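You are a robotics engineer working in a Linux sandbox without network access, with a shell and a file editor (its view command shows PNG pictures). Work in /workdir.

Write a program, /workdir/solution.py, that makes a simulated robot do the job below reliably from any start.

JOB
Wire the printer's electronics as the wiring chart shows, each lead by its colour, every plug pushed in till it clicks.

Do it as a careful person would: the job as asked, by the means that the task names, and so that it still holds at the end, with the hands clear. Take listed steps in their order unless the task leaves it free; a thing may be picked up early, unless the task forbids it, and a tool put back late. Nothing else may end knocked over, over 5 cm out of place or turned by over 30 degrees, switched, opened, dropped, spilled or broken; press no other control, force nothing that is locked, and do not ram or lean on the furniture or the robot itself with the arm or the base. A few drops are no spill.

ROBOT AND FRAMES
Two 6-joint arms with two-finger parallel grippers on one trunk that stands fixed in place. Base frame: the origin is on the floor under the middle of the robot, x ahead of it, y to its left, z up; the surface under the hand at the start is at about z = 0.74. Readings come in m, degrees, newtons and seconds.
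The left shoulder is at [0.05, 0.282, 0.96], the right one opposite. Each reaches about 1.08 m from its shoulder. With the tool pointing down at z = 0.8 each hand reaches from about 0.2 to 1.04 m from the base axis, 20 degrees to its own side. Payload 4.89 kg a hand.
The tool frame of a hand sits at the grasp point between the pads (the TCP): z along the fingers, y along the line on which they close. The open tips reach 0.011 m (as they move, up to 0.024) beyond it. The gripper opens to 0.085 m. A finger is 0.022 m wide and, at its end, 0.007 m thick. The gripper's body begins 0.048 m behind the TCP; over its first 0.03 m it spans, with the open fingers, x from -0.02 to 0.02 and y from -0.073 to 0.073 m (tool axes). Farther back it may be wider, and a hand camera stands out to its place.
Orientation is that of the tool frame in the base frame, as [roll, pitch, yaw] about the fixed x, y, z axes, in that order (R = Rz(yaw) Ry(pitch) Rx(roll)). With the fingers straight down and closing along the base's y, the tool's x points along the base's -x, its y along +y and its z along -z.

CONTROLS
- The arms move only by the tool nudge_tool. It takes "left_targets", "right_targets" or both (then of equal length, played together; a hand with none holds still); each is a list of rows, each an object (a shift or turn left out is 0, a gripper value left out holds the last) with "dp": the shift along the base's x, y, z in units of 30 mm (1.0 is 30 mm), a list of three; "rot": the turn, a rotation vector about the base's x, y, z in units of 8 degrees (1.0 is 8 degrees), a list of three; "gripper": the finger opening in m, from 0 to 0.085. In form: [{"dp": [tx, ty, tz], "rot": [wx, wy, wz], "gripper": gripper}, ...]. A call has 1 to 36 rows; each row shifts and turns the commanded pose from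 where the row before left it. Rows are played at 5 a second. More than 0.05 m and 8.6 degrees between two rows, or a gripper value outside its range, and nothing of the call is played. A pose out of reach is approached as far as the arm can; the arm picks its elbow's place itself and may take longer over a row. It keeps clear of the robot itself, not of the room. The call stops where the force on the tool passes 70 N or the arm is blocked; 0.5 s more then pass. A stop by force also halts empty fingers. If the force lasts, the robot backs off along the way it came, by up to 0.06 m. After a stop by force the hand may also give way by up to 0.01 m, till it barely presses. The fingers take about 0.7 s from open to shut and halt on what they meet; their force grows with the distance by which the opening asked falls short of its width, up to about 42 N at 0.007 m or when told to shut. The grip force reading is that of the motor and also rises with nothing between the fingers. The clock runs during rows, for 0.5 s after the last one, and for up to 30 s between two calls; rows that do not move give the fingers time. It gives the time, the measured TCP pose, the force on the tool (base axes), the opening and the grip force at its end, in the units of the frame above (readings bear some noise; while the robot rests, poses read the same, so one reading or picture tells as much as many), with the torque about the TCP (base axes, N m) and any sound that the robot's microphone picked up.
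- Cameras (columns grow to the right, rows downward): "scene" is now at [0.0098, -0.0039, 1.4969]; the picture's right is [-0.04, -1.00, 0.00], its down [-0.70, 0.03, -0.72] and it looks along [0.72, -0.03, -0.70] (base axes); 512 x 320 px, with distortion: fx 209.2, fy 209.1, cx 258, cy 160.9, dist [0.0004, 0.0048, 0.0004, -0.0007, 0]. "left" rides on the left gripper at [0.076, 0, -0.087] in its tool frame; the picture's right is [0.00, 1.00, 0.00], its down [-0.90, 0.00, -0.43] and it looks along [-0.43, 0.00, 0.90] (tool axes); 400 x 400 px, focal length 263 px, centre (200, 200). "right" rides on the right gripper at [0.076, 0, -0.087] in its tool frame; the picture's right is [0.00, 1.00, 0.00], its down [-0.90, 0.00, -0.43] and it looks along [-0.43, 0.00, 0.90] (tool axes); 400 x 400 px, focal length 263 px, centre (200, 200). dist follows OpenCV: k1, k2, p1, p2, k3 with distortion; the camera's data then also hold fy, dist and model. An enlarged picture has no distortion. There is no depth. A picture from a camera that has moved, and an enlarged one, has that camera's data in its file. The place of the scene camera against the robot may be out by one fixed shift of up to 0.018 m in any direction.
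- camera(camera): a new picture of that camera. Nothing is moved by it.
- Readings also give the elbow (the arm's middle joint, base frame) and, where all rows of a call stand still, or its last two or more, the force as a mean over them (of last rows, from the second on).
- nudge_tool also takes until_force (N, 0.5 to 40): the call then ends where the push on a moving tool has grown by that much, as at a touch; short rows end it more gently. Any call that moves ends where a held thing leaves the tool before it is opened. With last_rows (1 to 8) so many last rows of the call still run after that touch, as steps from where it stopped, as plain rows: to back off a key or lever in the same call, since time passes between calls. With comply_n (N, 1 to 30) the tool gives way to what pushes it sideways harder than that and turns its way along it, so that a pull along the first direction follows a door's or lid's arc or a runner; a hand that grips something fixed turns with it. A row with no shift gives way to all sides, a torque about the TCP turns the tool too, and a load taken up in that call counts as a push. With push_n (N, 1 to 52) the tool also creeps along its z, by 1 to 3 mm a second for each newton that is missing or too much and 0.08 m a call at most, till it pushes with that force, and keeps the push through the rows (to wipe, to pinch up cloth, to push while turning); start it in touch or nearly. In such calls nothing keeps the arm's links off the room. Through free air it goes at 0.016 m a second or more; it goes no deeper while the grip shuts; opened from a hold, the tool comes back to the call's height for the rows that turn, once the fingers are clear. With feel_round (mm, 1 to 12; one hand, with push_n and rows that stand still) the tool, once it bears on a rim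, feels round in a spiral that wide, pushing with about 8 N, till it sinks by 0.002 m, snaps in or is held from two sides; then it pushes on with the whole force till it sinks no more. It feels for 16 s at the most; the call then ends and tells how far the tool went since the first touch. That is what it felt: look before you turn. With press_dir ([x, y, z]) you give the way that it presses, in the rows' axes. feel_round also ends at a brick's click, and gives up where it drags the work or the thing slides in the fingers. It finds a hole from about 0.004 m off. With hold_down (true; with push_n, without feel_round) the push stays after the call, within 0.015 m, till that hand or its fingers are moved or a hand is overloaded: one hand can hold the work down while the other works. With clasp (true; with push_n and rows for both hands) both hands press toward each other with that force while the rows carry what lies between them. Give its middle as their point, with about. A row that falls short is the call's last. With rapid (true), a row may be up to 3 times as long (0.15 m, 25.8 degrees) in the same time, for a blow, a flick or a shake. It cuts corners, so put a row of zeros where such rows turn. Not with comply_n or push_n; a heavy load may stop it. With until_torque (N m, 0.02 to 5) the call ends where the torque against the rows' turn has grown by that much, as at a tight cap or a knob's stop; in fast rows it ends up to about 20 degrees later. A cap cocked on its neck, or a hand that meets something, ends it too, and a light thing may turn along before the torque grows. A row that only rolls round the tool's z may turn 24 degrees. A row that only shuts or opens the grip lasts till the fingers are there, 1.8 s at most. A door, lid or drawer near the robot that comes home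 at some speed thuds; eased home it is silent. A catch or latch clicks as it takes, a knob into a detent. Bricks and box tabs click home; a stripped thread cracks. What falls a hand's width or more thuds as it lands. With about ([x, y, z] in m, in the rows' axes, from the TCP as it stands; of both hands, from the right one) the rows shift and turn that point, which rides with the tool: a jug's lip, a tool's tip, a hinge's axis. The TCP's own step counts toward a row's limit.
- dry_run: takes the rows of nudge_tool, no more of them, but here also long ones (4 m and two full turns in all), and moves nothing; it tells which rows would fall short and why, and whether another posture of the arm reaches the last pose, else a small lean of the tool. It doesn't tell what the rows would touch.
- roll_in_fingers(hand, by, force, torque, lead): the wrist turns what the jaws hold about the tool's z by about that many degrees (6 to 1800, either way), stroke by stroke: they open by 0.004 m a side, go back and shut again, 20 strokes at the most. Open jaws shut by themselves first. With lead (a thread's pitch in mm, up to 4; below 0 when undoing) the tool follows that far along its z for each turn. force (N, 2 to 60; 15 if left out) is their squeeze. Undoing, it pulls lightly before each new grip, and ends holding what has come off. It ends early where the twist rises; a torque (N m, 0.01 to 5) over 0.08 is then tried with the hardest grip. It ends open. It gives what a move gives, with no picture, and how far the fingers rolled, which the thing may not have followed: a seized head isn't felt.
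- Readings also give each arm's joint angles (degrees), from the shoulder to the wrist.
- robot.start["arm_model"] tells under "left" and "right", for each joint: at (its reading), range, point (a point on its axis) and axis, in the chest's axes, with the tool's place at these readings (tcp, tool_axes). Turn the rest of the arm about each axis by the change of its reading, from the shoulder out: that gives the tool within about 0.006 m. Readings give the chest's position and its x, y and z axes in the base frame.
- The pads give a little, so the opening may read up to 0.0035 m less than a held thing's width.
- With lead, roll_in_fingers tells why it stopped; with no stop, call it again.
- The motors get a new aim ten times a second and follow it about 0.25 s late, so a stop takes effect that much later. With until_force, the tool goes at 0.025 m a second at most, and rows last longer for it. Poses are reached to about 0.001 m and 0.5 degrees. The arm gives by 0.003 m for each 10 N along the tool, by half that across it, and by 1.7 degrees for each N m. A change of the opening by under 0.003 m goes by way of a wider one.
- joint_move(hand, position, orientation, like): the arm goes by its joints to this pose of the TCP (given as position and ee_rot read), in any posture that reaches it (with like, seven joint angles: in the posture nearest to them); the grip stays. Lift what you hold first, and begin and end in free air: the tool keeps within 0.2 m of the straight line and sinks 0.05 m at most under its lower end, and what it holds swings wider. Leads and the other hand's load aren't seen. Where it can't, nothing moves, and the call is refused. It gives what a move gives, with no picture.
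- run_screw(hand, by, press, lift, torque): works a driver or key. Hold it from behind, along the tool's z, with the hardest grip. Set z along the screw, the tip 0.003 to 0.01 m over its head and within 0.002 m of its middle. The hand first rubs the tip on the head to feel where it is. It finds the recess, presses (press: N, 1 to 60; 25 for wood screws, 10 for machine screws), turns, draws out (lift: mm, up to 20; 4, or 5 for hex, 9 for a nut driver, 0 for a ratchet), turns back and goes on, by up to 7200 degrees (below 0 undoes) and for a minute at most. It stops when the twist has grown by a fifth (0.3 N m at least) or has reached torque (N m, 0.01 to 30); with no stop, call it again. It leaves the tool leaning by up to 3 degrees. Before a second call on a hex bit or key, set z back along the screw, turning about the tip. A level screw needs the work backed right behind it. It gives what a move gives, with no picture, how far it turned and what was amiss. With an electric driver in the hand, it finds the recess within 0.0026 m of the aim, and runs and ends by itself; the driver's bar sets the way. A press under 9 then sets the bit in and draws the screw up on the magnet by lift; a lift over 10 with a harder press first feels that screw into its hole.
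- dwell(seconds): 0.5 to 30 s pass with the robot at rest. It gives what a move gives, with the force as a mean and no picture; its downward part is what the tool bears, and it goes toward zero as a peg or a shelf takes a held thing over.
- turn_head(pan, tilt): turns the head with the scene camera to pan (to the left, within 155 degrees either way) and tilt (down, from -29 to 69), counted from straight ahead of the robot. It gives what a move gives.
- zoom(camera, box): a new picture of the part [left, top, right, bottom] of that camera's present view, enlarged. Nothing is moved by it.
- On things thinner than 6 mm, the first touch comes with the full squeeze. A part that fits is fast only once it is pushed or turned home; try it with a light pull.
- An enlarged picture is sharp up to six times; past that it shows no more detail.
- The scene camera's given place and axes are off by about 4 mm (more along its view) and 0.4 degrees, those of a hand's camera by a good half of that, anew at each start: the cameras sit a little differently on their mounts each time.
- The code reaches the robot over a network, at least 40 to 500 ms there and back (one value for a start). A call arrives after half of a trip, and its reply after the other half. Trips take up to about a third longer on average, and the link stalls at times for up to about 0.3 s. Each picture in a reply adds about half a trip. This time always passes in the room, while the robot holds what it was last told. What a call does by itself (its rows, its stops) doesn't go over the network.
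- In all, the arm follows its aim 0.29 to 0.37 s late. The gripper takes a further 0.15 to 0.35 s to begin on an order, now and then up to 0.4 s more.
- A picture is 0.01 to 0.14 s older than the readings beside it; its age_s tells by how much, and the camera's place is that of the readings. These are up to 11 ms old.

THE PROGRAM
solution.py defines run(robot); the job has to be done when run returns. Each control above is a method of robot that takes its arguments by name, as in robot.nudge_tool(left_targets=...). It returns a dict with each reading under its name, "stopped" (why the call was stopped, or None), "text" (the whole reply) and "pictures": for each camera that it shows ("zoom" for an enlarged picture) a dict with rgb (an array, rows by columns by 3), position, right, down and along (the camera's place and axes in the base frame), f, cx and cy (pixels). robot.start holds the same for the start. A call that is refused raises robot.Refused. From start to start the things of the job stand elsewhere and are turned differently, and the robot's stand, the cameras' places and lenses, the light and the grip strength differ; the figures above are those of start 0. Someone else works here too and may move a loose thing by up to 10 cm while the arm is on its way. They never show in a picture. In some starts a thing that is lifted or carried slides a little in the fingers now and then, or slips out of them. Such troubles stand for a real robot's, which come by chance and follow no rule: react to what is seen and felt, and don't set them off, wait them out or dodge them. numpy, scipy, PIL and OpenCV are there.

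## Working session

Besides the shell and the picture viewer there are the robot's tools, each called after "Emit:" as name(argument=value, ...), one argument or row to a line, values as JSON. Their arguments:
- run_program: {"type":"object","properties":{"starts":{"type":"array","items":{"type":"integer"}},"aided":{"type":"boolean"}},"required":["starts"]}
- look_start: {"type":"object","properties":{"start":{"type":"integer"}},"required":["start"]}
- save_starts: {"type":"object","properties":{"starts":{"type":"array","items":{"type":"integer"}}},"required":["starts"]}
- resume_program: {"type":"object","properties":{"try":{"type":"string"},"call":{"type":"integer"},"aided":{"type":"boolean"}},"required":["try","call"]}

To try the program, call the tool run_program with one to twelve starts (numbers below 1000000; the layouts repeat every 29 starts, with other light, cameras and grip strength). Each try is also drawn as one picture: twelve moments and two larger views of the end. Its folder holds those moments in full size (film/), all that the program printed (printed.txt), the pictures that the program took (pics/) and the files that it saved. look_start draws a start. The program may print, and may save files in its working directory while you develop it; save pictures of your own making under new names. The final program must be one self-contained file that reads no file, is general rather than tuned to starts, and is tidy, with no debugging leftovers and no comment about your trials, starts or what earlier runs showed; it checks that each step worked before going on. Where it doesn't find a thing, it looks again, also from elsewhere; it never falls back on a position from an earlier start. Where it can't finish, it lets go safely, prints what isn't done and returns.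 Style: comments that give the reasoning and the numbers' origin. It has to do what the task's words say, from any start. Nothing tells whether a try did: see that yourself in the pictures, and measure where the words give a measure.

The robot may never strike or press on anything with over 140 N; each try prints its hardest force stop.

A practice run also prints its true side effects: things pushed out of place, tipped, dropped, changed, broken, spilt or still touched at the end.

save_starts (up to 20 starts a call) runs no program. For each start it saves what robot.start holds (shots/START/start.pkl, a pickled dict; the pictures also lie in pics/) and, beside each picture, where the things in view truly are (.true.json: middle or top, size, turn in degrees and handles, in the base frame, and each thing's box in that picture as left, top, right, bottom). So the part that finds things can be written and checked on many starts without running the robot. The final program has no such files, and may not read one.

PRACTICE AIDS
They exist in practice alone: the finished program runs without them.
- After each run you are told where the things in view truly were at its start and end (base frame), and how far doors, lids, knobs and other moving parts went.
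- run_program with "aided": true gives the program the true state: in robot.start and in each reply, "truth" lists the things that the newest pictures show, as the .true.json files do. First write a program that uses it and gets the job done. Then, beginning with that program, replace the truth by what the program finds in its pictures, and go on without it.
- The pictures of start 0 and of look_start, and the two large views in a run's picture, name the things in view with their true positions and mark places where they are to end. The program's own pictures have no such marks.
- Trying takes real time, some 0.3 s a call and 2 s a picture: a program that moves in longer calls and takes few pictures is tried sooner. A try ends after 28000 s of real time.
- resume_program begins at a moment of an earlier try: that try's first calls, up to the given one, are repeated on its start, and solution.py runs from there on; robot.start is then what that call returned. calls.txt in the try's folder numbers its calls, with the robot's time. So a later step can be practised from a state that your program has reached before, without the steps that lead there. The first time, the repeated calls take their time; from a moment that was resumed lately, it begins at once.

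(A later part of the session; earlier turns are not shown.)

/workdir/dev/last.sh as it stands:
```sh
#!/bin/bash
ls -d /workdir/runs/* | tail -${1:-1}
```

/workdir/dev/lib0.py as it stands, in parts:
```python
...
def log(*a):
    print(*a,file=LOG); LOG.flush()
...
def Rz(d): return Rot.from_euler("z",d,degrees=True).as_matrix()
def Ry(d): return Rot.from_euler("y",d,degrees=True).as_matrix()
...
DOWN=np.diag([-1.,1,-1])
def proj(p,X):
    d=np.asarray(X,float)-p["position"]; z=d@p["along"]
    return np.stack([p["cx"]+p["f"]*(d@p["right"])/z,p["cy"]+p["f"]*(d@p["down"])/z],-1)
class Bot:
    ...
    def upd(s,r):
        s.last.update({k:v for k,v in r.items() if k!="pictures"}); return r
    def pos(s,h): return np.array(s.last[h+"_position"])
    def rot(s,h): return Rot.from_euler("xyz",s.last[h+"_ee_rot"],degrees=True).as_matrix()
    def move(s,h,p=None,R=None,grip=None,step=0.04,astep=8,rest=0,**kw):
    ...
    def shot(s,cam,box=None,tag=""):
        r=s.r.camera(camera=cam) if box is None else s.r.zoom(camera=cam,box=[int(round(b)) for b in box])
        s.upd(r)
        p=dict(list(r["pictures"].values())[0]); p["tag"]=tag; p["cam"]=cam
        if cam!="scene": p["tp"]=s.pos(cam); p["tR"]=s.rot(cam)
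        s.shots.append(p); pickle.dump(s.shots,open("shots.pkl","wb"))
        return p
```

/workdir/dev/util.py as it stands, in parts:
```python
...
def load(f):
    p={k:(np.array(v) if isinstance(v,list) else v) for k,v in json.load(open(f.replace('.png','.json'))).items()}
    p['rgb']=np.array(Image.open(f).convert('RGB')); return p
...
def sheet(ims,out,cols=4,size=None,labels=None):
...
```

```bash
cd /workdir/dev; d=$(./last.sh); cat $d/log.txt
```

```text
move left t 3.5 real 1.8 -> [0.841  0.2014 0.8213] [-179.9   20.1 -179.8] err [1.  1.4 1.3] F [0.6, -0.2, -0.3] open 0.0853 None
[0.  0.4 0. ] 1 0 moved [0.  0.  0.1] cumerr [ 0.  -0.4  0.1] [-179.9, 20.1, -179.8] 4.4
[0.  0.4 0. ] 1 0 moved [-1.2 -0.3 -1.2] cumerr [-1.2 -1.1 -1.1] [-179.9, 20.1, -179.8] 5.4
[0.  0.4 0. ] 1 0 moved [1.3 0.1 0.1] cumerr [ 0.1 -1.4 -1. ] [-179.9, 20.1, -179.8] 6.3
[0.  0.4 0. ] 1 0 moved [ 0.   0.  -0.1] cumerr [ 0.1 -1.8 -1.1] [-179.9, 20.1, -179.8] 7.2
[0.  0.4 0. ] 1 0 moved [-1.   1.1  0.4] cumerr [-0.9 -1.1 -0.7] [-179.9, 20.1, -179.8] 8.2
[0.  0.4 0. ] 1 0 moved [ 0.  -0.1  0. ] cumerr [-0.9 -1.6 -0.7] [-179.9, 20.1, -179.8] 9.1
[0.  0.4 0. ] 1 0 moved [ 0.   1.1 -0.1] cumerr [-0.9 -0.9 -0.8] [-179.8, 20.1, -179.8] 10.0
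[0.  0.4 0. ] 1 0 moved [0. 0. 0.] cumerr [-0.9 -1.3 -0.8] [-179.9, 20.1, -179.8] 11.0
[ 0.  -0.4  0. ] 1 0 moved [-1.1  0.  -0.1] cumerr [-2.  -0.9 -0.9] [-179.9, 20.1, -179.8] 11.9
[ 0.  -0.4  0. ] 1 0 moved [ 0.  -0.9  0. ] cumerr [-2.  -1.4 -0.9] [-179.9, 20.1, -179.8] 12.8
[ 0.  -0.4  0. ] 1 0 moved [ 1.1 -0.1  0. ] cumerr [-0.9 -1.1 -0.9] [-179.9, 20.1, -179.8] 13.8
[ 0.  -0.4  0. ] 1 0 moved [-0.1  0.   0.1] cumerr [-1.  -0.7 -0.8] [-179.9, 20.1, -179.8] 14.7
[ 0.  -0.4  0. ] 1 0 moved [ 0.1 -1.2 -1. ] cumerr [-0.9 -1.5 -1.8] [-179.9, 20.1, -179.8] 15.6
[ 0.  -0.4  0. ] 1 0 moved [ 0.   0.1 -0.1] cumerr [-0.9 -1.  -1.9] [-179.9, 20.1, -179.8] 16.6
[ 0.  -0.4  0. ] 1 0 moved [0. 0. 0.] cumerr [-0.9 -0.6 -1.9] [-179.9, 20.1, -179.8] 17.5
[ 0.  -0.4  0. ] 1 0 moved [-0.1 -1.1  1.1] cumerr [-1.  -1.3 -0.8] [-179.9, 20.1, -179.8] 18.4
[0.  0.  0.7] 1 0 moved [ 0.   0.1 -0.1] cumerr [-1.  -1.2 -1.6] [-179.9, 20.1, -179.8] 19.4
[0.  0.  0.7] 1 0 moved [0. 0. 0.] cumerr [-1.  -1.2 -2.3] [-179.9, 20.1, -179.8] 20.3
[0.  0.  0.7] 1 0 moved [-1.1 -1.1  1. ] cumerr [-2.1 -2.3 -2. ] [-179.9, 20.1, -179.8] 21.2
[0.  0.  0.7] 1 0 moved [0.3 1.2 1. ] cumerr [-1.8 -1.1 -1.7] [-179.9, 20.1, -179.8] 22.2
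[ 0.   0.  -0.7] 1 0 moved [ 0.  -0.1  0. ] cumerr [-1.8 -1.2 -1. ] [-179.9, 20.1, -179.8] 23.1
[ 0.   0.  -0.7] 1 0 moved [ 0.6 -0.1 -1.1] cumerr [-1.2 -1.3 -1.4] [-179.9, 20.1, -179.8] 24.0
[ 0.   0.  -0.7] 1 0 moved [ 0.3  0.2 -0.8] cumerr [-0.9 -1.1 -1.5] [-179.9, 20.1, -179.8] 24.9
[ 0.   0.  -0.7] 1 0 moved [ 0.   0.  -0.1] cumerr [-0.9 -1.1 -0.9] [-179.9, 20.1, -179.8] 25.9
[0 2 0] 1 2 moved [-0.1  1.9 -0.1] cumerr [-1.  -1.2 -1. ] [-179.9, 20.1, -179.8] 27.2
[0 2 0] 1 2 moved [0.2 2.2 0.1] cumerr [-0.8 -1.  -0.9] [-179.9, 20.1, -179.8] 28.5
[0 2 0] 1 2 moved [ 0.   2.1 -1. ] cumerr [-0.8 -0.9 -1.9] [-179.9, 20.1, -179.8] 29.9
[ 0 -2  0] 1 2 moved [ 0.1 -2.3 -0.1] cumerr [-0.7 -1.2 -2. ] [-179.9, 20.1, -179.8] 31.2
[ 0 -2  0] 1 2 moved [-1.3 -2.   0.1] cumerr [-2.  -1.2 -1.9] [-179.9, 20.1, -179.8] 32.5
[ 0 -2  0] 1 2 moved [ 1.1 -1.9  0.3] cumerr [-0.9 -1.1 -1.6] [-179.9, 20.1, -179.8] 33.9
[0 0 2] 1 2 moved [-1.2  0.   1.7] cumerr [-2.1 -1.1 -1.9] [-179.9, 20.1, -179.8] 35.2
[0 0 2] 1 2 moved [0.4 0.1 3.2] cumerr [-1.7 -1.  -0.7] [-179.9, 20.1, -179.8] 36.5
[0 0 2] 1 2 moved [-0.2 -0.7  1.5] cumerr [-1.9 -1.7 -1.2] [-179.9, 20.1, -179.8] 37.8
[ 0  0 -2] 1 2 moved [ 0.  -0.2 -2. ] cumerr [-1.9 -1.9 -1.2] [-179.9, 20.1, -179.8] 39.2
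[ 0  0 -2] 1 2 moved [ 0.   0.2 -1.9] cumerr [-1.9 -1.7 -1.1] [-179.9, 20.1, -179.8] 40.5
[ 0  0 -2] 1 2 moved [ 1.   0.  -1.9] cumerr [-0.9 -1.7 -1. ] [-179.9, 20.1, -179.8] 41.8
[10  0  0] 5 2 moved [ 9.   0.5 -0.9] cumerr [-1.9 -1.2 -1.9] [-179.9, 20.1, -179.8] 43.9
[-10   0   0] 5 2 moved [-9.5 -0.6  0.5] cumerr [-1.4 -1.8 -1.4] [-179.9, 20.1, -179.8] 46.1
[10  0  0] 5 2 moved [10.5  0.7  0.1] cumerr [-0.9 -1.1 -1.3] [-179.9, 20.1, -179.8] 48.2
[-10   0   0] 5 2 moved [-10.1  -0.4  -0.4] cumerr [-1.  -1.5 -1.7] [-179.9, 20.1, -179.8] 50.4
[10  0  0] 5 2 moved [10.1 -0.2  0.3] cumerr [-0.9 -1.7 -1.4] [-179.9, 20.1, -179.8] 52.5
[-10   0   0] 5 2 moved [-9.8  0.5 -0.3] cumerr [-0.7 -1.2 -1.7] [-179.9, 20.1, -179.8] 54.7
[0.  0.3 0. ] 6 2 moved [-0.3  0.2  0. ] cumerr [-1.  -1.3 -1.7] [-179.9, 20.1, -179.8] 57.0
[0.  0.3 0. ] 6 2 moved [0.  0.8 0.1] cumerr [-1.  -0.8 -1.6] [-179.9, 20.1, -179.8] 59.4
[0.  0.3 0. ] 6 2 moved [ 0.1 -0.4  0. ] cumerr [-0.9 -1.5 -1.6] [-179.9, 20.1, -179.8] 61.7
[0 0 0] 6 2 moved [0. 0. 0.] cumerr [-0.9 -1.5 -1.6] [-179.9, 20.1, -179.8] 64.0
[0 0 0] 6 2 moved [-0.1 -0.2  0.1] cumerr [-1.  -1.7 -1.5] [-179.9, 20.1, -179.8] 66.3
[0 0 0] 6 2 moved [0.  0.1 0. ] cumerr [-1.  -1.6 -1.5] [-179.9, 20.1, -179.8] 68.7
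[  0 -40   0] 1 2 moved [ -0.2 -37.8  -1.1] cumerr [-1.2  0.6 -2.6] [-179.9, 20.1, -179.8] 70.0
[ 0 40  0] 1 2 moved [ 0.  39.9  0.6] cumerr [-1.2  0.5 -2. ] [-179.8, 20.1, -179.8] 71.3
[  0 -40   0] 1 2 moved [ -0.1 -41.1   0. ] cumerr [-1.3 -0.6 -2. ] [-179.9, 20.1, -179.8] 72.7
[ 0 40  0] 1 2 moved [ 1.  38.8  1.1] cumerr [-0.3 -1.8 -0.9] [-179.9, 20.1, -179.8] 74.0
[0 0 0] 1 15 moved [-0.1 -0.3 -0.1] cumerr [-0.4 -2.1 -1. ] [-179.9, 20.1, -179.8] 77.9
[10  0  0] 5 0 moved [ 9.7  0.2 -0.7] cumerr [-0.7 -1.9 -1.7] [-179.9, 20.1, -179.8] 79.7
[-10   0   0] 5 0 moved [-10.4   0.7   1.1] cumerr [-1.1 -1.2 -0.6] [-179.9, 20.1, -179.8] 81.4
[10  0  0] 5 0 moved [ 9.8 -0.3 -0.4] cumerr [-1.3 -1.5 -1. ] [-179.9, 20.1, -179.8] 83.1
[-10   0   0] 5 0 moved [-10.4  -0.2  -1.2] cumerr [-1.7 -1.7 -2.2] [-179.9, 20.1, -179.8] 84.9
```

```bash
cd /workdir/dev; cat >> lib0.py <<'EOF'
def settle(b,h,p,R=None,tol=0.0004,n=6):
    for i in range(n):
        e=np.asarray(p)-b.pos(h)
        w=np.zeros(3) if R is None else np.degrees(Rot.from_matrix(R@b.rot(h).T).as_rotvec())
        if np.abs(e).max()<tol and np.abs(w).max()<0.3: break
        k=1 if i==0 else 0.6
        b.upd(b.r.nudge_tool(**{h+"_targets":[{"dp":list(e*k/0.03),"rot":list(w*k/8)},{"dp":[0,0,0]}]}))
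    return (b.pos(h)-p)*1000
def extra(r):
    return [l for l in r["text"].split("\n") if not l.startswith(("left_","right_","t:","chest","head","left j","right j"))]
def look(b,h,X,d,az,el,half=0.03):
    R=Rz(az)@Ry(-(90-el-25.45))@DOWN
    al=R@np.array([-0.43,0,0.903]); c=np.array(X)-al*d
    b.move(h,c-R@np.array([0.076,0,-0.087]),R,rest=1)
    p=b.shot(h); u,v=proj(p,X); w=max(34,half*p["f"]/d)
    return b.shot(h,[u-w,v-w,u+w,v+w])
def zoomat(b,cam,X,half):
    p=b.shot(cam); u,v=proj(p,X); d=(np.asarray(X)-p["position"])@p["along"]
    w=max(34,half*p["f"]/d); H,W=p["rgb"].shape[:2]
    return b.shot(cam,[u-w,v-w*H/W,u+w,v+w*H/W])
def pick(b,h,c,az,tilt=20,tiplen=0.008):
    R=Rz(az)@Ry(-tilt)@DOWN; a=Rz(az)[:,0]
    E=np.array([c[0],c[1],0.7408+0.011*np.sin(np.radians(tilt))])-0.002*a
    p=E-0.0242*R[:,2]
    b.move(h,p+[0,0,0.1],R,grip=0.03)
    b.move(h,p+[0,0,0.015],R,rest=1)
    b.move(h,p+[0,0,0.002],R,step=0.005,rest=1)
    log("settle",settle(b,h,p,R))
    r=b.move(h,grip=0.0,rest=2)
    log("grip",r[h+"_opening"],r[h+"_grip_force"],r[h+"_wrist_force"],extra(r))
    tip=np.array([c[0],c[1],0.746])+(0.012+tiplen)*a
    tt=b.rot(h).T@(tip-b.pos(h)); tt[1]=0
    log("tip in tool",tt)
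    return tt
EOF
cat > exp4.py <<'EOF'
def run(robot):
    b=Bot(robot)
    h="left"
    a=Rz(-81)[:,0]
    tt=pick(b,h,np.array([0.657,0.03,0.746])+0.001*a,-81)
    b.shot(h); zoomat(b,h,b.pos(h)+b.rot(h)@tt,0.03)
    b.move(h,b.pos(h)+[0,0,0.06],step=0.015)
    zoomat(b,h,b.pos(h)+b.rot(h)@tt,0.03)
    R=Ry(-20)@DOWN
    S=np.array([0.8756,0.118,0.785])
    at=lambda d:S+np.array(d)/1000-R@tt
    b.move(h,at([-50,0,20]),R,step=0.02)
    b.move(h,at([-6,0,0]),R,step=0.02,rest=1)
    log(settle(b,h,at([-6,0,0]),R))
    zoomat(b,h,S,0.03)
    look(b,"right",S-[0.015,0,0],0.25,70,30)
    log([t for t in b.last["truth"]["things"] if t["name"]=="green plug"] if isinstance(b.last["truth"],dict) else [t for t in b.last["truth"] if t["name"]=="green plug"])
    for off in ([4,0],[3,0],[2,0],[1,0],[0,0],[-1,0],[-2,0],[-3,0],[0,3],[0,2],[0,1],[0,-1],[0,-2],[0,-3]):
        b.move(h,at([-3]+off),R,step=0.003,rest=1)
        e=settle(b,h,at([-3]+off),R)
        r=b.upd(robot.nudge_tool(left_targets=[{"dp":[0.7/30,0,0]}]*10,until_force=3))
        log("PROBE",off,np.round(e,1),"tip",np.round((b.pos(h)+b.rot(h)@tt-S)*1000,1),r["left_wrist_force"],extra(r))
        b.move(h,b.pos(h)-[0.008,0,0],step=0.003)
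    b.move(h,at([-3,0,0]),R,step=0.003,rest=1)
    e=settle(b,h,at([-3,0,0]),R)
    for i in range(16):
        r=b.upd(robot.nudge_tool(left_targets=[{"dp":[1/30,0,0]}]+[{"dp":[0,0,0]}]*3))
        log("PUSH",np.round((b.pos(h)+b.rot(h)@tt-S)*1000,1),r["left_wrist_force"],extra(r))
        if r["left_wrist_force"][0]<-25: break
    zoomat(b,"right",S,0.03);zoomat(b,h,S,0.03)
    for i in range(10):
        r=b.upd(robot.nudge_tool(left_targets=[{"dp":[-1/30,0,0]}]+[{"dp":[0,0,0]}]*3))
        log("PULL",np.round((b.pos(h)+b.rot(h)@tt-S)*1000,1),r["left_wrist_force"],extra(r))
        if r["left_wrist_force"][0]>5: break
    b.move(h,grip=0.026,rest=3)
    b.move(h,b.pos(h)+[0,0,0.08],step=0.02)
    zoomat(b,"right",S,0.03);zoomat(b,"scene",S-[0.1,0,0],0.25)
EOF
cat lib0.py exp4.py > ../solution.py
```

```text
(no output)
```

Emit:
run_program(
  starts=[0],
  aided=true,
)

```text
start 0: the program ran to its end; ended at 198 s after 156 calls; force stops 0; side effects: none; picture: runs/008_start0/film.png
truly, at the start (base frame, m): red lead middle [0.708, -0.095, 0.743]; red plug middle [0.76, 0.007, 0.746], turned -37.0 degrees; red plug middle [0.792, -0.016, 0.746], turned -37.0 degrees; green lead middle [0.658, 0.145, 0.743]; green plug middle [0.657, 0.03, 0.746], turned -171.0 degrees; green plug middle [0.696, 0.037, 0.746], turned -171.0 degrees; blue lead middle [0.796, 0.171, 0.743]; blue plug middle [0.809, 0.057, 0.746], turned -164.0 degrees; blue plug middle [0.847, 0.068, 0.746], turned -164.0 degrees; yellow lead middle [0.766, 0.307, 0.743]; yellow plug middle [0.697, 0.214, 0.746], turned 153.0 degrees; yellow plug middle [0.732, 0.196, 0.746], turned 154.0 degrees; black lead middle [0.685, -0.206, 0.744]; black plug middle [0.61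, -0.117, 0.746], turned 30.0 degrees; black plug middle [0.645, -0.099, 0.746], turned 28.0 degrees
truly, at the end (base frame, m): red lead middle [0.708, -0.095, 0.743]; red plug middle [0.76, 0.007, 0.746], turned -37.0 degrees; red plug middle [0.792, -0.016, 0.746], turned -37.0 degrees; green lead middle [0.736, 0.13, 0.746]; green plug middle [0.855, 0.12, 0.777], turned -94.0 degrees; green plug middle [0.709, 0.014, 0.746], turned 162.0 degrees; blue lead middle [0.796, 0.171, 0.743]; blue plug middle [0.809, 0.057, 0.746], turned -164.0 degrees; blue plug middle [0.847, 0.068, 0.746], turned -164.0 degrees; yellow lead middle [0.766, 0.307, 0.743]; yellow plug middle [0.697, 0.214, 0.746], turned 153.0 degrees; yellow plug middle [0.732, 0.196, 0.746], turned 154.0 degrees; black lead middle [0.685, -0.206, 0.744]; black plug middle [0.61, -0.117, 0.746], turned 30.0 degrees; black plug middle [0.645, -0.099, 0.746], turned 28.0 degrees; wiring chart middle [1.116, 0.153, 0.873], turned -87.0 degrees
```

```bash
cd /workdir/dev; d=$(./last.sh); grep -v ^move $d/log.txt | cut -c1-300;  python3 -c "
from util import *
s=pickle.load(open('$d/shots.pkl','rb'))
sheet([s[0]['rgb']]+[p['rgb'] for p in s[2::2]],'../pics/z.png')"
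```

```text
settle [-0.0488 -0.3627  0.1972]
grip 0.0159 41.9 [-1.0, -0.6, -0.5] []
tip in tool [-0.0208  0.      0.0305]
[ 0.1017 -0.4    -0.6954]
[{'name': 'green plug', 'centre': [0.849, 0.118, 0.785], 'size': [0.016, 0.012, 0.042], 'yaw': -90.0, 'tilt': 90, 'foot_top_z': [0.779, 0.791]}, {'name': 'green plug', 'centre': [0.706, 0.021, 0.746], 'size': [0.016, 0.012, 0.042], 'yaw': 159.0, 'tilt': 90, 'foot_top_z': [0.74, 0.752]}]
PROBE [4, 0] [-0.2  0.6  0.3] tip [-0.4  4.2  0. ] [-0.7, -0.2, 0.1] ["stopped in row 7 (left hand): the force on the tool changed by as much as was asked; the commanded pose now lies on the row's line, as far along as the tool got"]
PROBE [3, 0] [0.3 0.2 0.1] tip [ 0.2  2.8 -1. ] [1.2, -0.9, 0.6] ["stopped in row 8 (left hand): the force on the tool changed by as much as was asked; the commanded pose now lies on the row's line, as far along as the tool got"]
PROBE [2, 0] [-0.1 -0.1  0.4] tip [ 0.6  1.6 -1. ] [-1.3, -0.2, -1.5] ["stopped in row 7 (left hand): the force on the tool changed by as much as was asked; the commanded pose now lies on the row's line, as far along as the tool got"]
PROBE [1, 0] [-0.6 -0.5 -0.3] tip [ 0.3  0.5 -0.7] [-1.4, 1.1, 0.5] ["stopped in row 8 (left hand): the force on the tool changed by as much as was asked; the commanded pose now lies on the row's line, as far along as the tool got"]
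PROBE [0, 0] [-0.4 -0.6  0.2] tip [ 0.2  0.7 -0.7] [-0.2, 1.1, -2.8] ["stopped in row 8 (left hand): the force on the tool changed by as much as was asked; the commanded pose now lies on the row's line, as far along as the tool got"]
PROBE [-1, 0] [ 0.  -0.3 -0.3] tip [-0.3 -1.2  0.6] [-1.3, 0.0, -0.3] ["stopped in row 8 (left hand): the force on the tool changed by as much as was asked; the commanded pose now lies on the row's line, as far along as the tool got"]
PROBE [-2, 0] [ 0.6 -0.5  0.2] tip [-0.6 -2.5  0.2] [-1.1, 0.4, -0.2] ["stopped in row 5 (left hand): the force on the tool changed by as much as was asked; the commanded pose now lies on the row's line, as far along as the tool got"]
PROBE [-3, 0] [-0.2  0.3 -0.2] tip [-0.4 -1.7 -0.5] [-1.3, -0.4, 0.2] ["stopped in row 8 (left hand): the force on the tool changed by as much as was asked; the commanded pose now lies on the row's line, as far along as the tool got"]
PROBE [0, 3] [-0.2  0.1 -0.2] tip [-0.3 -0.2  2.6] [-1.3, 0.5, -0.3] ["stopped in row 8 (left hand): the force on the tool changed by as much as was asked; the commanded pose now lies on the row's line, as far along as the tool got"]
PROBE [0, 2] [-0.4  0.2  0.1] tip [-0.7  0.3  1.8] [-1.1, 0.2, -1.1] ["stopped in row 7 (left hand): the force on the tool changed by as much as was asked; the commanded pose now lies on the row's line, as far along as the tool got"]
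PROBE [0, 1] [-0.1  0.   0.1] tip [-0.6  0.   1.3] [-0.5, 0.5, -0.8] ["stopped in row 7 (left hand): the force on the tool changed by as much as was asked; the commanded pose now lies on the row's line, as far along as the tool got"]
PROBE [0, -1] [ 0.5 -0.5 -0.7] tip [-0.8  0.7 -0.9] [0.6, 0.3, 0.1] ["stopped in row 5 (left hand): the force on the tool changed by as much as was asked; the commanded pose now lies on the row's line, as far along as the tool got"]
PROBE [0, -2] [-0.1  0.   0.1] tip [-0.2 -0.4 -3.2] [-0.5, 0.0, -0.3] ["stopped in row 7 (left hand): the force on the tool changed by as much as was asked; the commanded pose now lies on the row's line, as far along as the tool got"]
PROBE [0, -3] [-0.7 -0.3  0.4] tip [-0.4 -0.7 -2.7] [-1.2, -0.6, -0.6] ["stopped in row 7 (left hand): the force on the tool changed by as much as was asked; the commanded pose now lies on the row's line, as far along as the tool got"]
PUSH [-3.2 -0.4 -0.2] [-0.2, 0.0, 0.3] []
PUSH [-1.4 -0.5 -0.4] [-0.6, -1.0, 0.2] []
PUSH [-0.5 -0.5  0.1] [-0.5, 0.4, -0.8] []
PUSH [-0.5 -0.6 -0.1] [-2.2, -0.2, 0.7] []
PUSH [-0.3 -0.8 -0.3] [-5.1, -0.3, 1.2] []
PUSH [-0.1 -0.6 -1.2] [-8.7, -0.2, 1.4] []
PUSH [-0.1 -0.5 -1.5] [-11.4, -0.5, 0.9] []
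PUSH [-0.1 -0.5 -1.7] [-14.6, -0.6, 1.7] []
PUSH [ 0.1 -1.  -1.9] [-17.2, 0.9, 0.2] []
PUSH [ 0.2 -1.2 -2.2] [-21.0, 0.7, 0.6] []
PUSH [ 0.2 -1.2 -2.3] [-21.6, 1.7, 1.1] []
PUSH [ 0.2 -1.2 -2.2] [-24.7, 0.8, 0.7] []
PUSH [ 0.2 -1.2 -2.3] [-28.2, 1.8, 0.5] []
PULL [ 0.2 -1.2 -2.3] [-25.1, 2.5, 1.2] []
PULL [ 0.2 -1.2 -2.4] [-20.6, -0.2, 1.0] []
PULL [ 0.1 -1.1 -2.3] [-22.0, 0.3, -0.1] []
PULL [ 0.1 -1.2 -2.2] [-18.7, 0.7, -0.6] []
PULL [ 0.1 -1.3 -2. ] [-14.5, 0.3, -0.6] []
PULL [ 0.1 -1.2 -2. ] [-11.9, -0.9, 0.6] []
PULL [-0.  -0.9 -1.6] [-8.1, -0.6, 0.2] []
PULL [-0.3 -0.4 -1.1] [-4.6, -0.1, -0.4] []
PULL [ 0.2  0.7 -0.8] [-2.0, -0.2, -2.7] []
PULL [ 0.2  0.9 -0.9] [-1.0, 0.3, -3.0] []
```

View /workdir/pics/z.png

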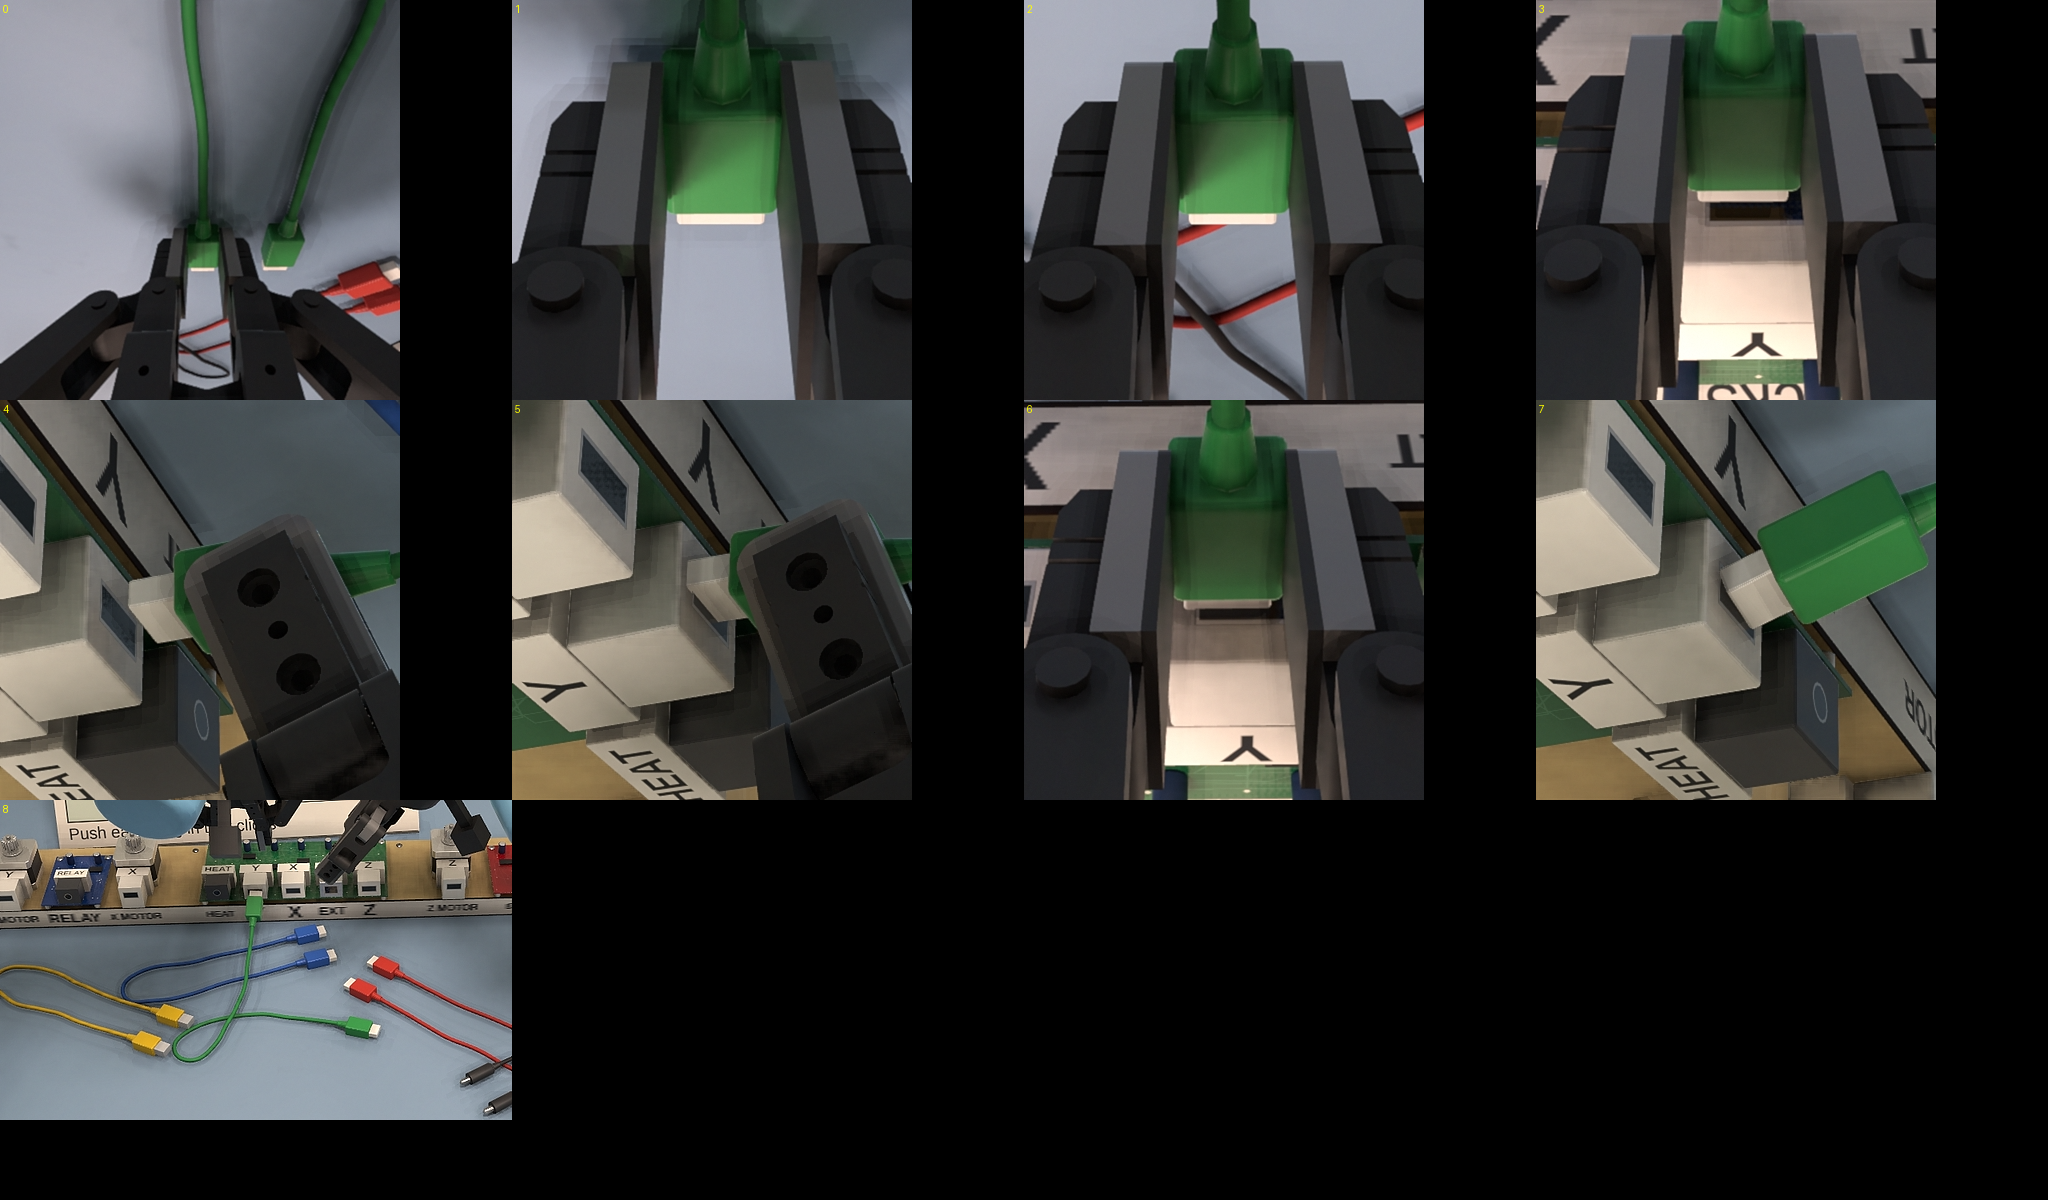

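```bash
cd /workdir/dev; d=$(./last.sh); sed -n 18,34p $d/calls.txt; cat > exp5.py <<'EOF'
def run(robot):
    b=Bot(robot)
    h="left"
    tt=np.array([-0.0208,0,0.0305])
    R=Ry(-20)@DOWN
    S=np.array([0.8756,0.118,0.785])
    at=lambda d:S+np.array(d)/1000-R@tt
    tip=lambda:np.round((b.pos(h)+b.rot(h)@tt-S)*1000,1)
    b.upd(robot.dwell(seconds=0.5))
    log(tip())
    e=settle(b,h,at([-3,0.7,-0.8]),R)
    for i in range(16):
        r=b.upd(robot.nudge_tool(left_targets=[{"dp":[1/30,0,0]}]+[{"dp":[0,0,0]}]*3))
        log("PUSH",tip(),r["left_wrist_force"],extra(r))
        if r["left_wrist_force"][0]<-25: break
    zoomat(b,"right",S,0.03);zoomat(b,h,S,0.03)
    for i in range(20):
        r=b.upd(robot.nudge_tool(left_targets=[{"dp":[-1/30,0,0]}]+[{"dp":[0,0,0]}]*3))
        log("PULL",tip(),r["left_wrist_force"],extra(r))
        if r["left_wrist_force"][0]>25 or tip()[0]<-2: break
    for off in ([2.5,-0.8],[-1.5,1]):
        b.move(h,at([-3]+off),R,step=0.003,rest=1)
        e=settle(b,h,at([-1.5]+off),R)
        r=b.upd(robot.nudge_tool(left_targets=[{"dp":[0,0,0]}]*10,push_n=20,feel_round=3,press_dir=[1,0,0]))
        log("FEEL",r["t"],off,tip(),r["left_wrist_force"],extra(r))
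        zoomat(b,"right",S,0.03);zoomat(b,h,S,0.03)
        r=b.move(h,b.pos(h)-[0.015,0,0],step=0.002)
        log(tip(),extra(r))
EOF
cat lib0.py exp5.py > ../solution.py
```

```text
18 21.6 s nudge_tool
19 22.7 s nudge_tool
20 23.8 s nudge_tool
21 23.9 s camera
22 24.1 s zoom
23 27.1 s nudge_tool
24 27.2 s camera
25 27.4 s zoom
26 28.8 s nudge_tool
27 29.9 s nudge_tool
28 31.0 s nudge_tool
29 32.1 s nudge_tool
30 33.3 s nudge_tool
31 34.4 s nudge_tool
32 35.5 s nudge_tool
33 37.5 s nudge_tool
34 38.9 s nudge_tool
```

Emit:
resume_program(
  try="008_start0",
  call=25,
  aided=true,
)

```text
start 0: the program ran to its end; ended at 110 s after 60 calls; force stops 0; side effects: el green lead a is still touched; picture: runs/009_start0/film.png
truly, at the start (base frame, m): red lead middle [0.708, -0.095, 0.743]; red plug middle [0.76, 0.007, 0.746], turned -37.0 degrees; red plug middle [0.792, -0.016, 0.746], turned -37.0 degrees; green lead middle [0.658, 0.145, 0.743]; green plug middle [0.657, 0.03, 0.746], turned -171.0 degrees; green plug middle [0.696, 0.037, 0.746], turned -171.0 degrees; blue lead middle [0.796, 0.171, 0.743]; blue plug middle [0.809, 0.057, 0.746], turned -164.0 degrees; blue plug middle [0.847, 0.068, 0.746], turned -164.0 degrees; yellow lead middle [0.766, 0.307, 0.743]; yellow plug middle [0.697, 0.214, 0.746], turned 153.0 degrees; yellow plug middle [0.732, 0.196, 0.746], turned 154.0 degrees; black lead middle [0.685, -0.206, 0.744]; black plug middle [0.61, -0.117, 0.746], turned 30.0 degrees; black plug middle [0.645, -0.099, 0.746], turned 28.0 degrees
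truly, at the end (base frame, m): red lead middle [0.708, -0.095, 0.743]; red plug middle [0.76, 0.007, 0.746], turned -37.0 degrees; red plug middle [0.792, -0.016, 0.746], turned -37.0 degrees; green lead middle [0.732, 0.129, 0.754]; green plug middle [0.847, 0.119, 0.786], turned -90.0 degrees; green plug middle [0.71, 0.013, 0.746], turned 162.0 degrees; blue lead middle [0.796, 0.171, 0.743]; blue plug middle [0.809, 0.057, 0.746], turned -164.0 degrees; blue plug middle [0.847, 0.068, 0.746], turned -164.0 degrees; yellow lead middle [0.766, 0.307, 0.743]; yellow plug middle [0.697, 0.214, 0.746], turned 153.0 degrees; yellow plug middle [0.732, 0.196, 0.746], turned 154.0 degrees; black lead middle [0.685, -0.206, 0.744]; wiring chart middle [1.116, 0.153, 0.873], turned -87.0 degrees
```

```bash
cd /workdir/dev; d=$(./last.sh); grep -v ^move $d/log.txt | cut -c1-400;  python3 -c "
from util import *
s=pickle.load(open('$d/shots.pkl','rb'))
sheet([p['rgb'] for p in s[1::2]],'../pics/z.png',cols=6,size=300)"
```

```text
[-6.   0.  -0.3]
PUSH [-1.9  0.7 -0.9] [-0.2, -0.8, 0.0] []
PUSH [-1.1  0.8 -0.9] [-0.7, -0.3, -2.2] []
PUSH [-0.3  0.6 -1.1] [-0.9, -0.8, -0.5] []
PUSH [ 0.2  0.6 -1. ] [-2.1, -0.5, -1.9] []
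PUSH [ 0.9  0.9 -1.2] [-3.6, -0.1, 0.4] []
PUSH [ 1.5  0.9 -1.2] [-7.7, 1.1, -0.4] []
PUSH [ 1.6  1.  -1.2] [-7.6, 1.1, -0.3] []
PUSH [ 2.7  1.8 -1.1] [-7.4, 1.5, -0.5] []
PUSH [ 3.2  1.8 -1.1] [-8.4, 1.7, 0.1] []
PUSH [ 3.5  1.7 -1.1] [-10.3, 1.7, -0.1] []
PUSH [ 5.5  1.7 -1. ] [-7.6, 1.2, -0.7] []
PUSH [ 6.3  1.4 -1.2] [-8.7, 4.0, -0.2] ['heard: snap']
PUSH [ 7.5  1.7 -1.2] [-8.3, 1.3, -1.3] []
PUSH [ 7.6  1.7 -1.3] [-10.8, 2.8, -0.6] []
PUSH [ 7.7  1.7 -1.2] [-13.2, 4.4, 0.3] []
PUSH [ 7.7  1.7 -1.2] [-18.0, 4.9, 0.8] []
PULL [ 7.8  1.7 -1.3] [-14.9, 4.0, 0.5] []
PULL [ 7.7  1.7 -1.3] [-10.9, 4.0, -1.0] []
PULL [ 7.8  1.7 -1.2] [-8.0, 1.8, -0.7] []
PULL [ 7.8  1.7 -1.2] [-5.6, 2.4, -1.7] []
PULL [ 7.8  1.6 -1.2] [-3.9, 2.9, -1.3] []
PULL [ 7.7  1.7 -1.2] [-1.6, 0.2, -1.1] []
PULL [ 7.7  1.7 -1.2] [2.9, 0.2, -0.6] []
PULL [ 7.7  1.7 -1.1] [6.4, -1.2, -2.8] []
PULL [ 7.2  1.7 -0.9] [8.6, -1.3, -2.7] []
PULL [ 5.1  1.7 -1. ] [7.6, 2.3, -1.8] []
PULL [ 4.5  1.7 -1. ] [9.0, 0.9, -0.4] []
PULL [ 2.7  1.7 -1. ] [3.2, -1.3, 1.0] []
PULL [ 0.5  0.9 -1. ] [-0.3, -0.3, 1.1] ['heard: pop']
PULL [-0.8  1.1 -0.9] [-0.7, -1.0, -0.8] []
PULL [-1.8  1.1 -1. ] [0.5, 0.2, 0.0] []
PULL [-2.9 -0.2 -1.3] [-0.5, 0.8, -0.4] []
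FEEL 93.0 [2.5, -0.8] [ 7.7  2.  -1.2] [-2.8, 0.6, 2.0] ['the left tool went since the first touch: [0.0076, -0.0004, 0.0014]', 'heard: snap', 'stopped in row 10 (left hand): it sank and bears again, or is held from two sides; the commanded pose is now the measured one']
[-7.4  1.1 -2.3] ['heard: pop']
FEEL 106.8 [-1.5, 1] [ 7.5  1.8 -1.4] [-1.4, 0.4, 0.5] ['the left tool went since the first touch: [0.0095, 0.0035, 0.0002]', 'heard: snap', 'stopped in row 10 (left hand): it sank and bears again, or is held from two sides; the commanded pose is now the measured one']
[-7.3  1.4 -1.4] ['heard: pop']
```

View /workdir/pics/z.png

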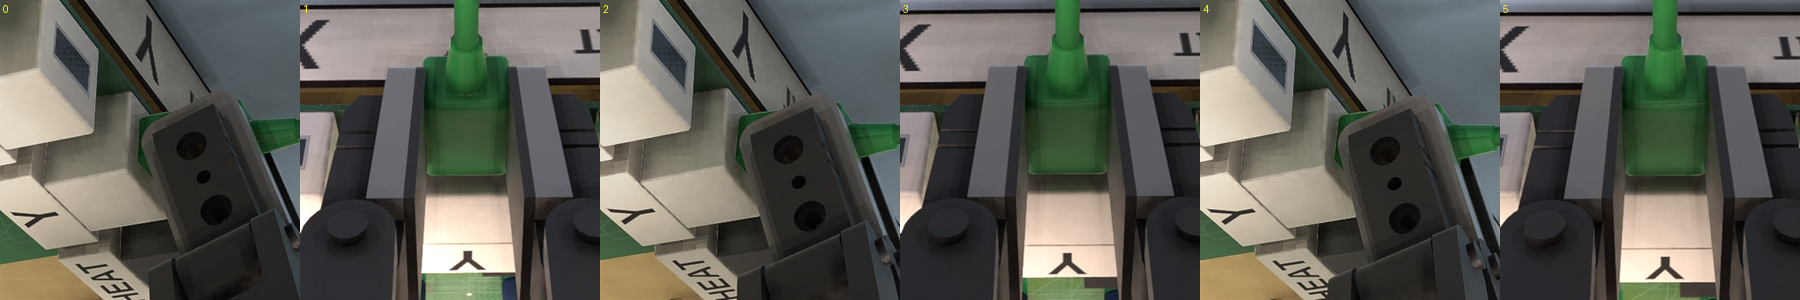

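```bash
cd /workdir/dev; cat > col.py <<'EOF'
from util import *
import matplotlib
EOF
python3 -c "import matplotlib; print(matplotlib.__version__)"; python3 -c "import sklearn" ; python3 - <<'EOF'
from util import *
rows={}
for i in range(20):
    d=pickle.load(open(f'../shots/{i}/start.pkl','rb'))
    for cam in('left','right'):
        p=d['pictures'][cam]; T=json.load(open(f'../shots/{i}/pics/000_{cam}.true.json'))['things']
        im=p['rgb'].astype(float)
        tab=np.median(im[100:230,60:340].reshape(-1,3),0)
        rows.setdefault('table',[]).append(tab)
        for t in T:
            if 'plug' in t['name'] and 'box' in t:
                u,v=proj(p,t['centre']).round().astype(int)
                if 5<u<395 and 5<v<235:
                    c=np.median(im[v-1:v+2,u-1:u+2].reshape(-1,3),0)
                    rows.setdefault(t['name'],[]).append(np.log((c+4)/(tab+4)))
                assert abs(t['foot_top_z'][0]-0.74)<0.0015,(i,t)
for k,v in rows.items():
    v=np.array(v)
    if k=='table': print(k,np.percentile(v,[0,50,100],axis=0).round().tolist()); continue
    f=np.c_[v[:,0]-v[:,1],v[:,2]-v[:,1],v.mean(1)]
    print(k,len(v),np.percentile(f,[0,5,50,95,100],axis=0).round(2).T.tolist())
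EOF
```

```text
table [[90.0, 106.0, 116.0], [114.0, 130.0, 142.0], [144.0, 164.0, 184.0]]
green plug 53 [[-0.73, -0.72, -0.67, -0.57, -0.51], [-0.77, -0.77, -0.73, -0.66, -0.63], [-0.49, -0.47, -0.42, -0.3, -0.27]]
yellow plug 38 [[0.24, 0.31, 0.34, 0.36, 0.36], [-1.58, -1.56, -1.26, -0.92, -0.81], [-0.3, -0.21, -0.0, 0.17, 0.21]]
black plug 41 [[0.07, 0.1, 0.16, 0.19, 0.2], [-0.17, -0.15, -0.12, -0.08, -0.02], [-1.42, -1.3, -0.76, -0.46, -0.39]]
blue plug 28 [[-0.37, -0.36, -0.3, -0.25, -0.23], [0.39, 0.42, 0.45, 0.48, 0.48], [-0.43, -0.4, -0.32, -0.24, -0.23]]
red plug 24 [[1.08, 1.1, 1.22, 1.29, 1.32], [-0.28, -0.27, -0.25, -0.21, -0.21], [-0.55, -0.54, -0.48, -0.36, -0.29]]Traceback (most recent call last):
  File "<string>", line 1, in <module>
    import matplotlib; print(matplotlib.__version__)
    ^^^^^^^^^^^^^^^^^
ModuleNotFoundError: No module named 'matplotlib'
Traceback (most recent call last):
  File "<string>", line 1, in <module>
    import sklearn
ModuleNotFoundError: No module named 'sklearn'
```

```bash
cd /workdir/dev; cat >> util.py <<'EOF'
def warp(p,origin,ex,ey,shape):
    """image whose pixel (col,row) shows origin+col*ex+row*ey"""
    K=np.array([[p['f'],0,p['cx']-0.5],[0,p['f'],p['cy']-0.5],[0,0,1]])
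    H=K@np.array([p['right'],p['down'],p['along']])@np.c_[ex,ey,np.array(origin)-p['position']]
    return cv2.warpPerspective(p['rgb'],H,shape,flags=cv2.INTER_LINEAR|cv2.WARP_INVERSE_MAP)
EOF
python3 - <<'EOF'
from util import *
ims=[]
for i in (1,3,5,6,9,10):
    p=load(f'../runs/004_start{i}/pics/003_zoom.png')
    ims.append(warp(p,[1.05,0.65,0.765],[0,-0.0015,0],[-0.0015,0,0],(760,240)))
s=pickle.load(open('../runs/005_start0/shots.pkl','rb'))
for k in (0,4,8,12,16):
    im=warp(s[k],[0.8756+0.15,0.1197-0.04+0.38,0.766],[0,-0.001,0],[-0.001,0,0],(760,200))
    for y in range(0,760,20): cv2.line(im,(y,0),(y,6 if (y-380)%100 else 14),(255,255,0))
    for x in range(10,200,20): cv2.line(im,(0,x),(760 if x==150 else 10,x),(255,255,0))
    ims.append(im)
sheet(ims,'../pics/z.png',cols=2)
EOF
```

```text
(no output)
```

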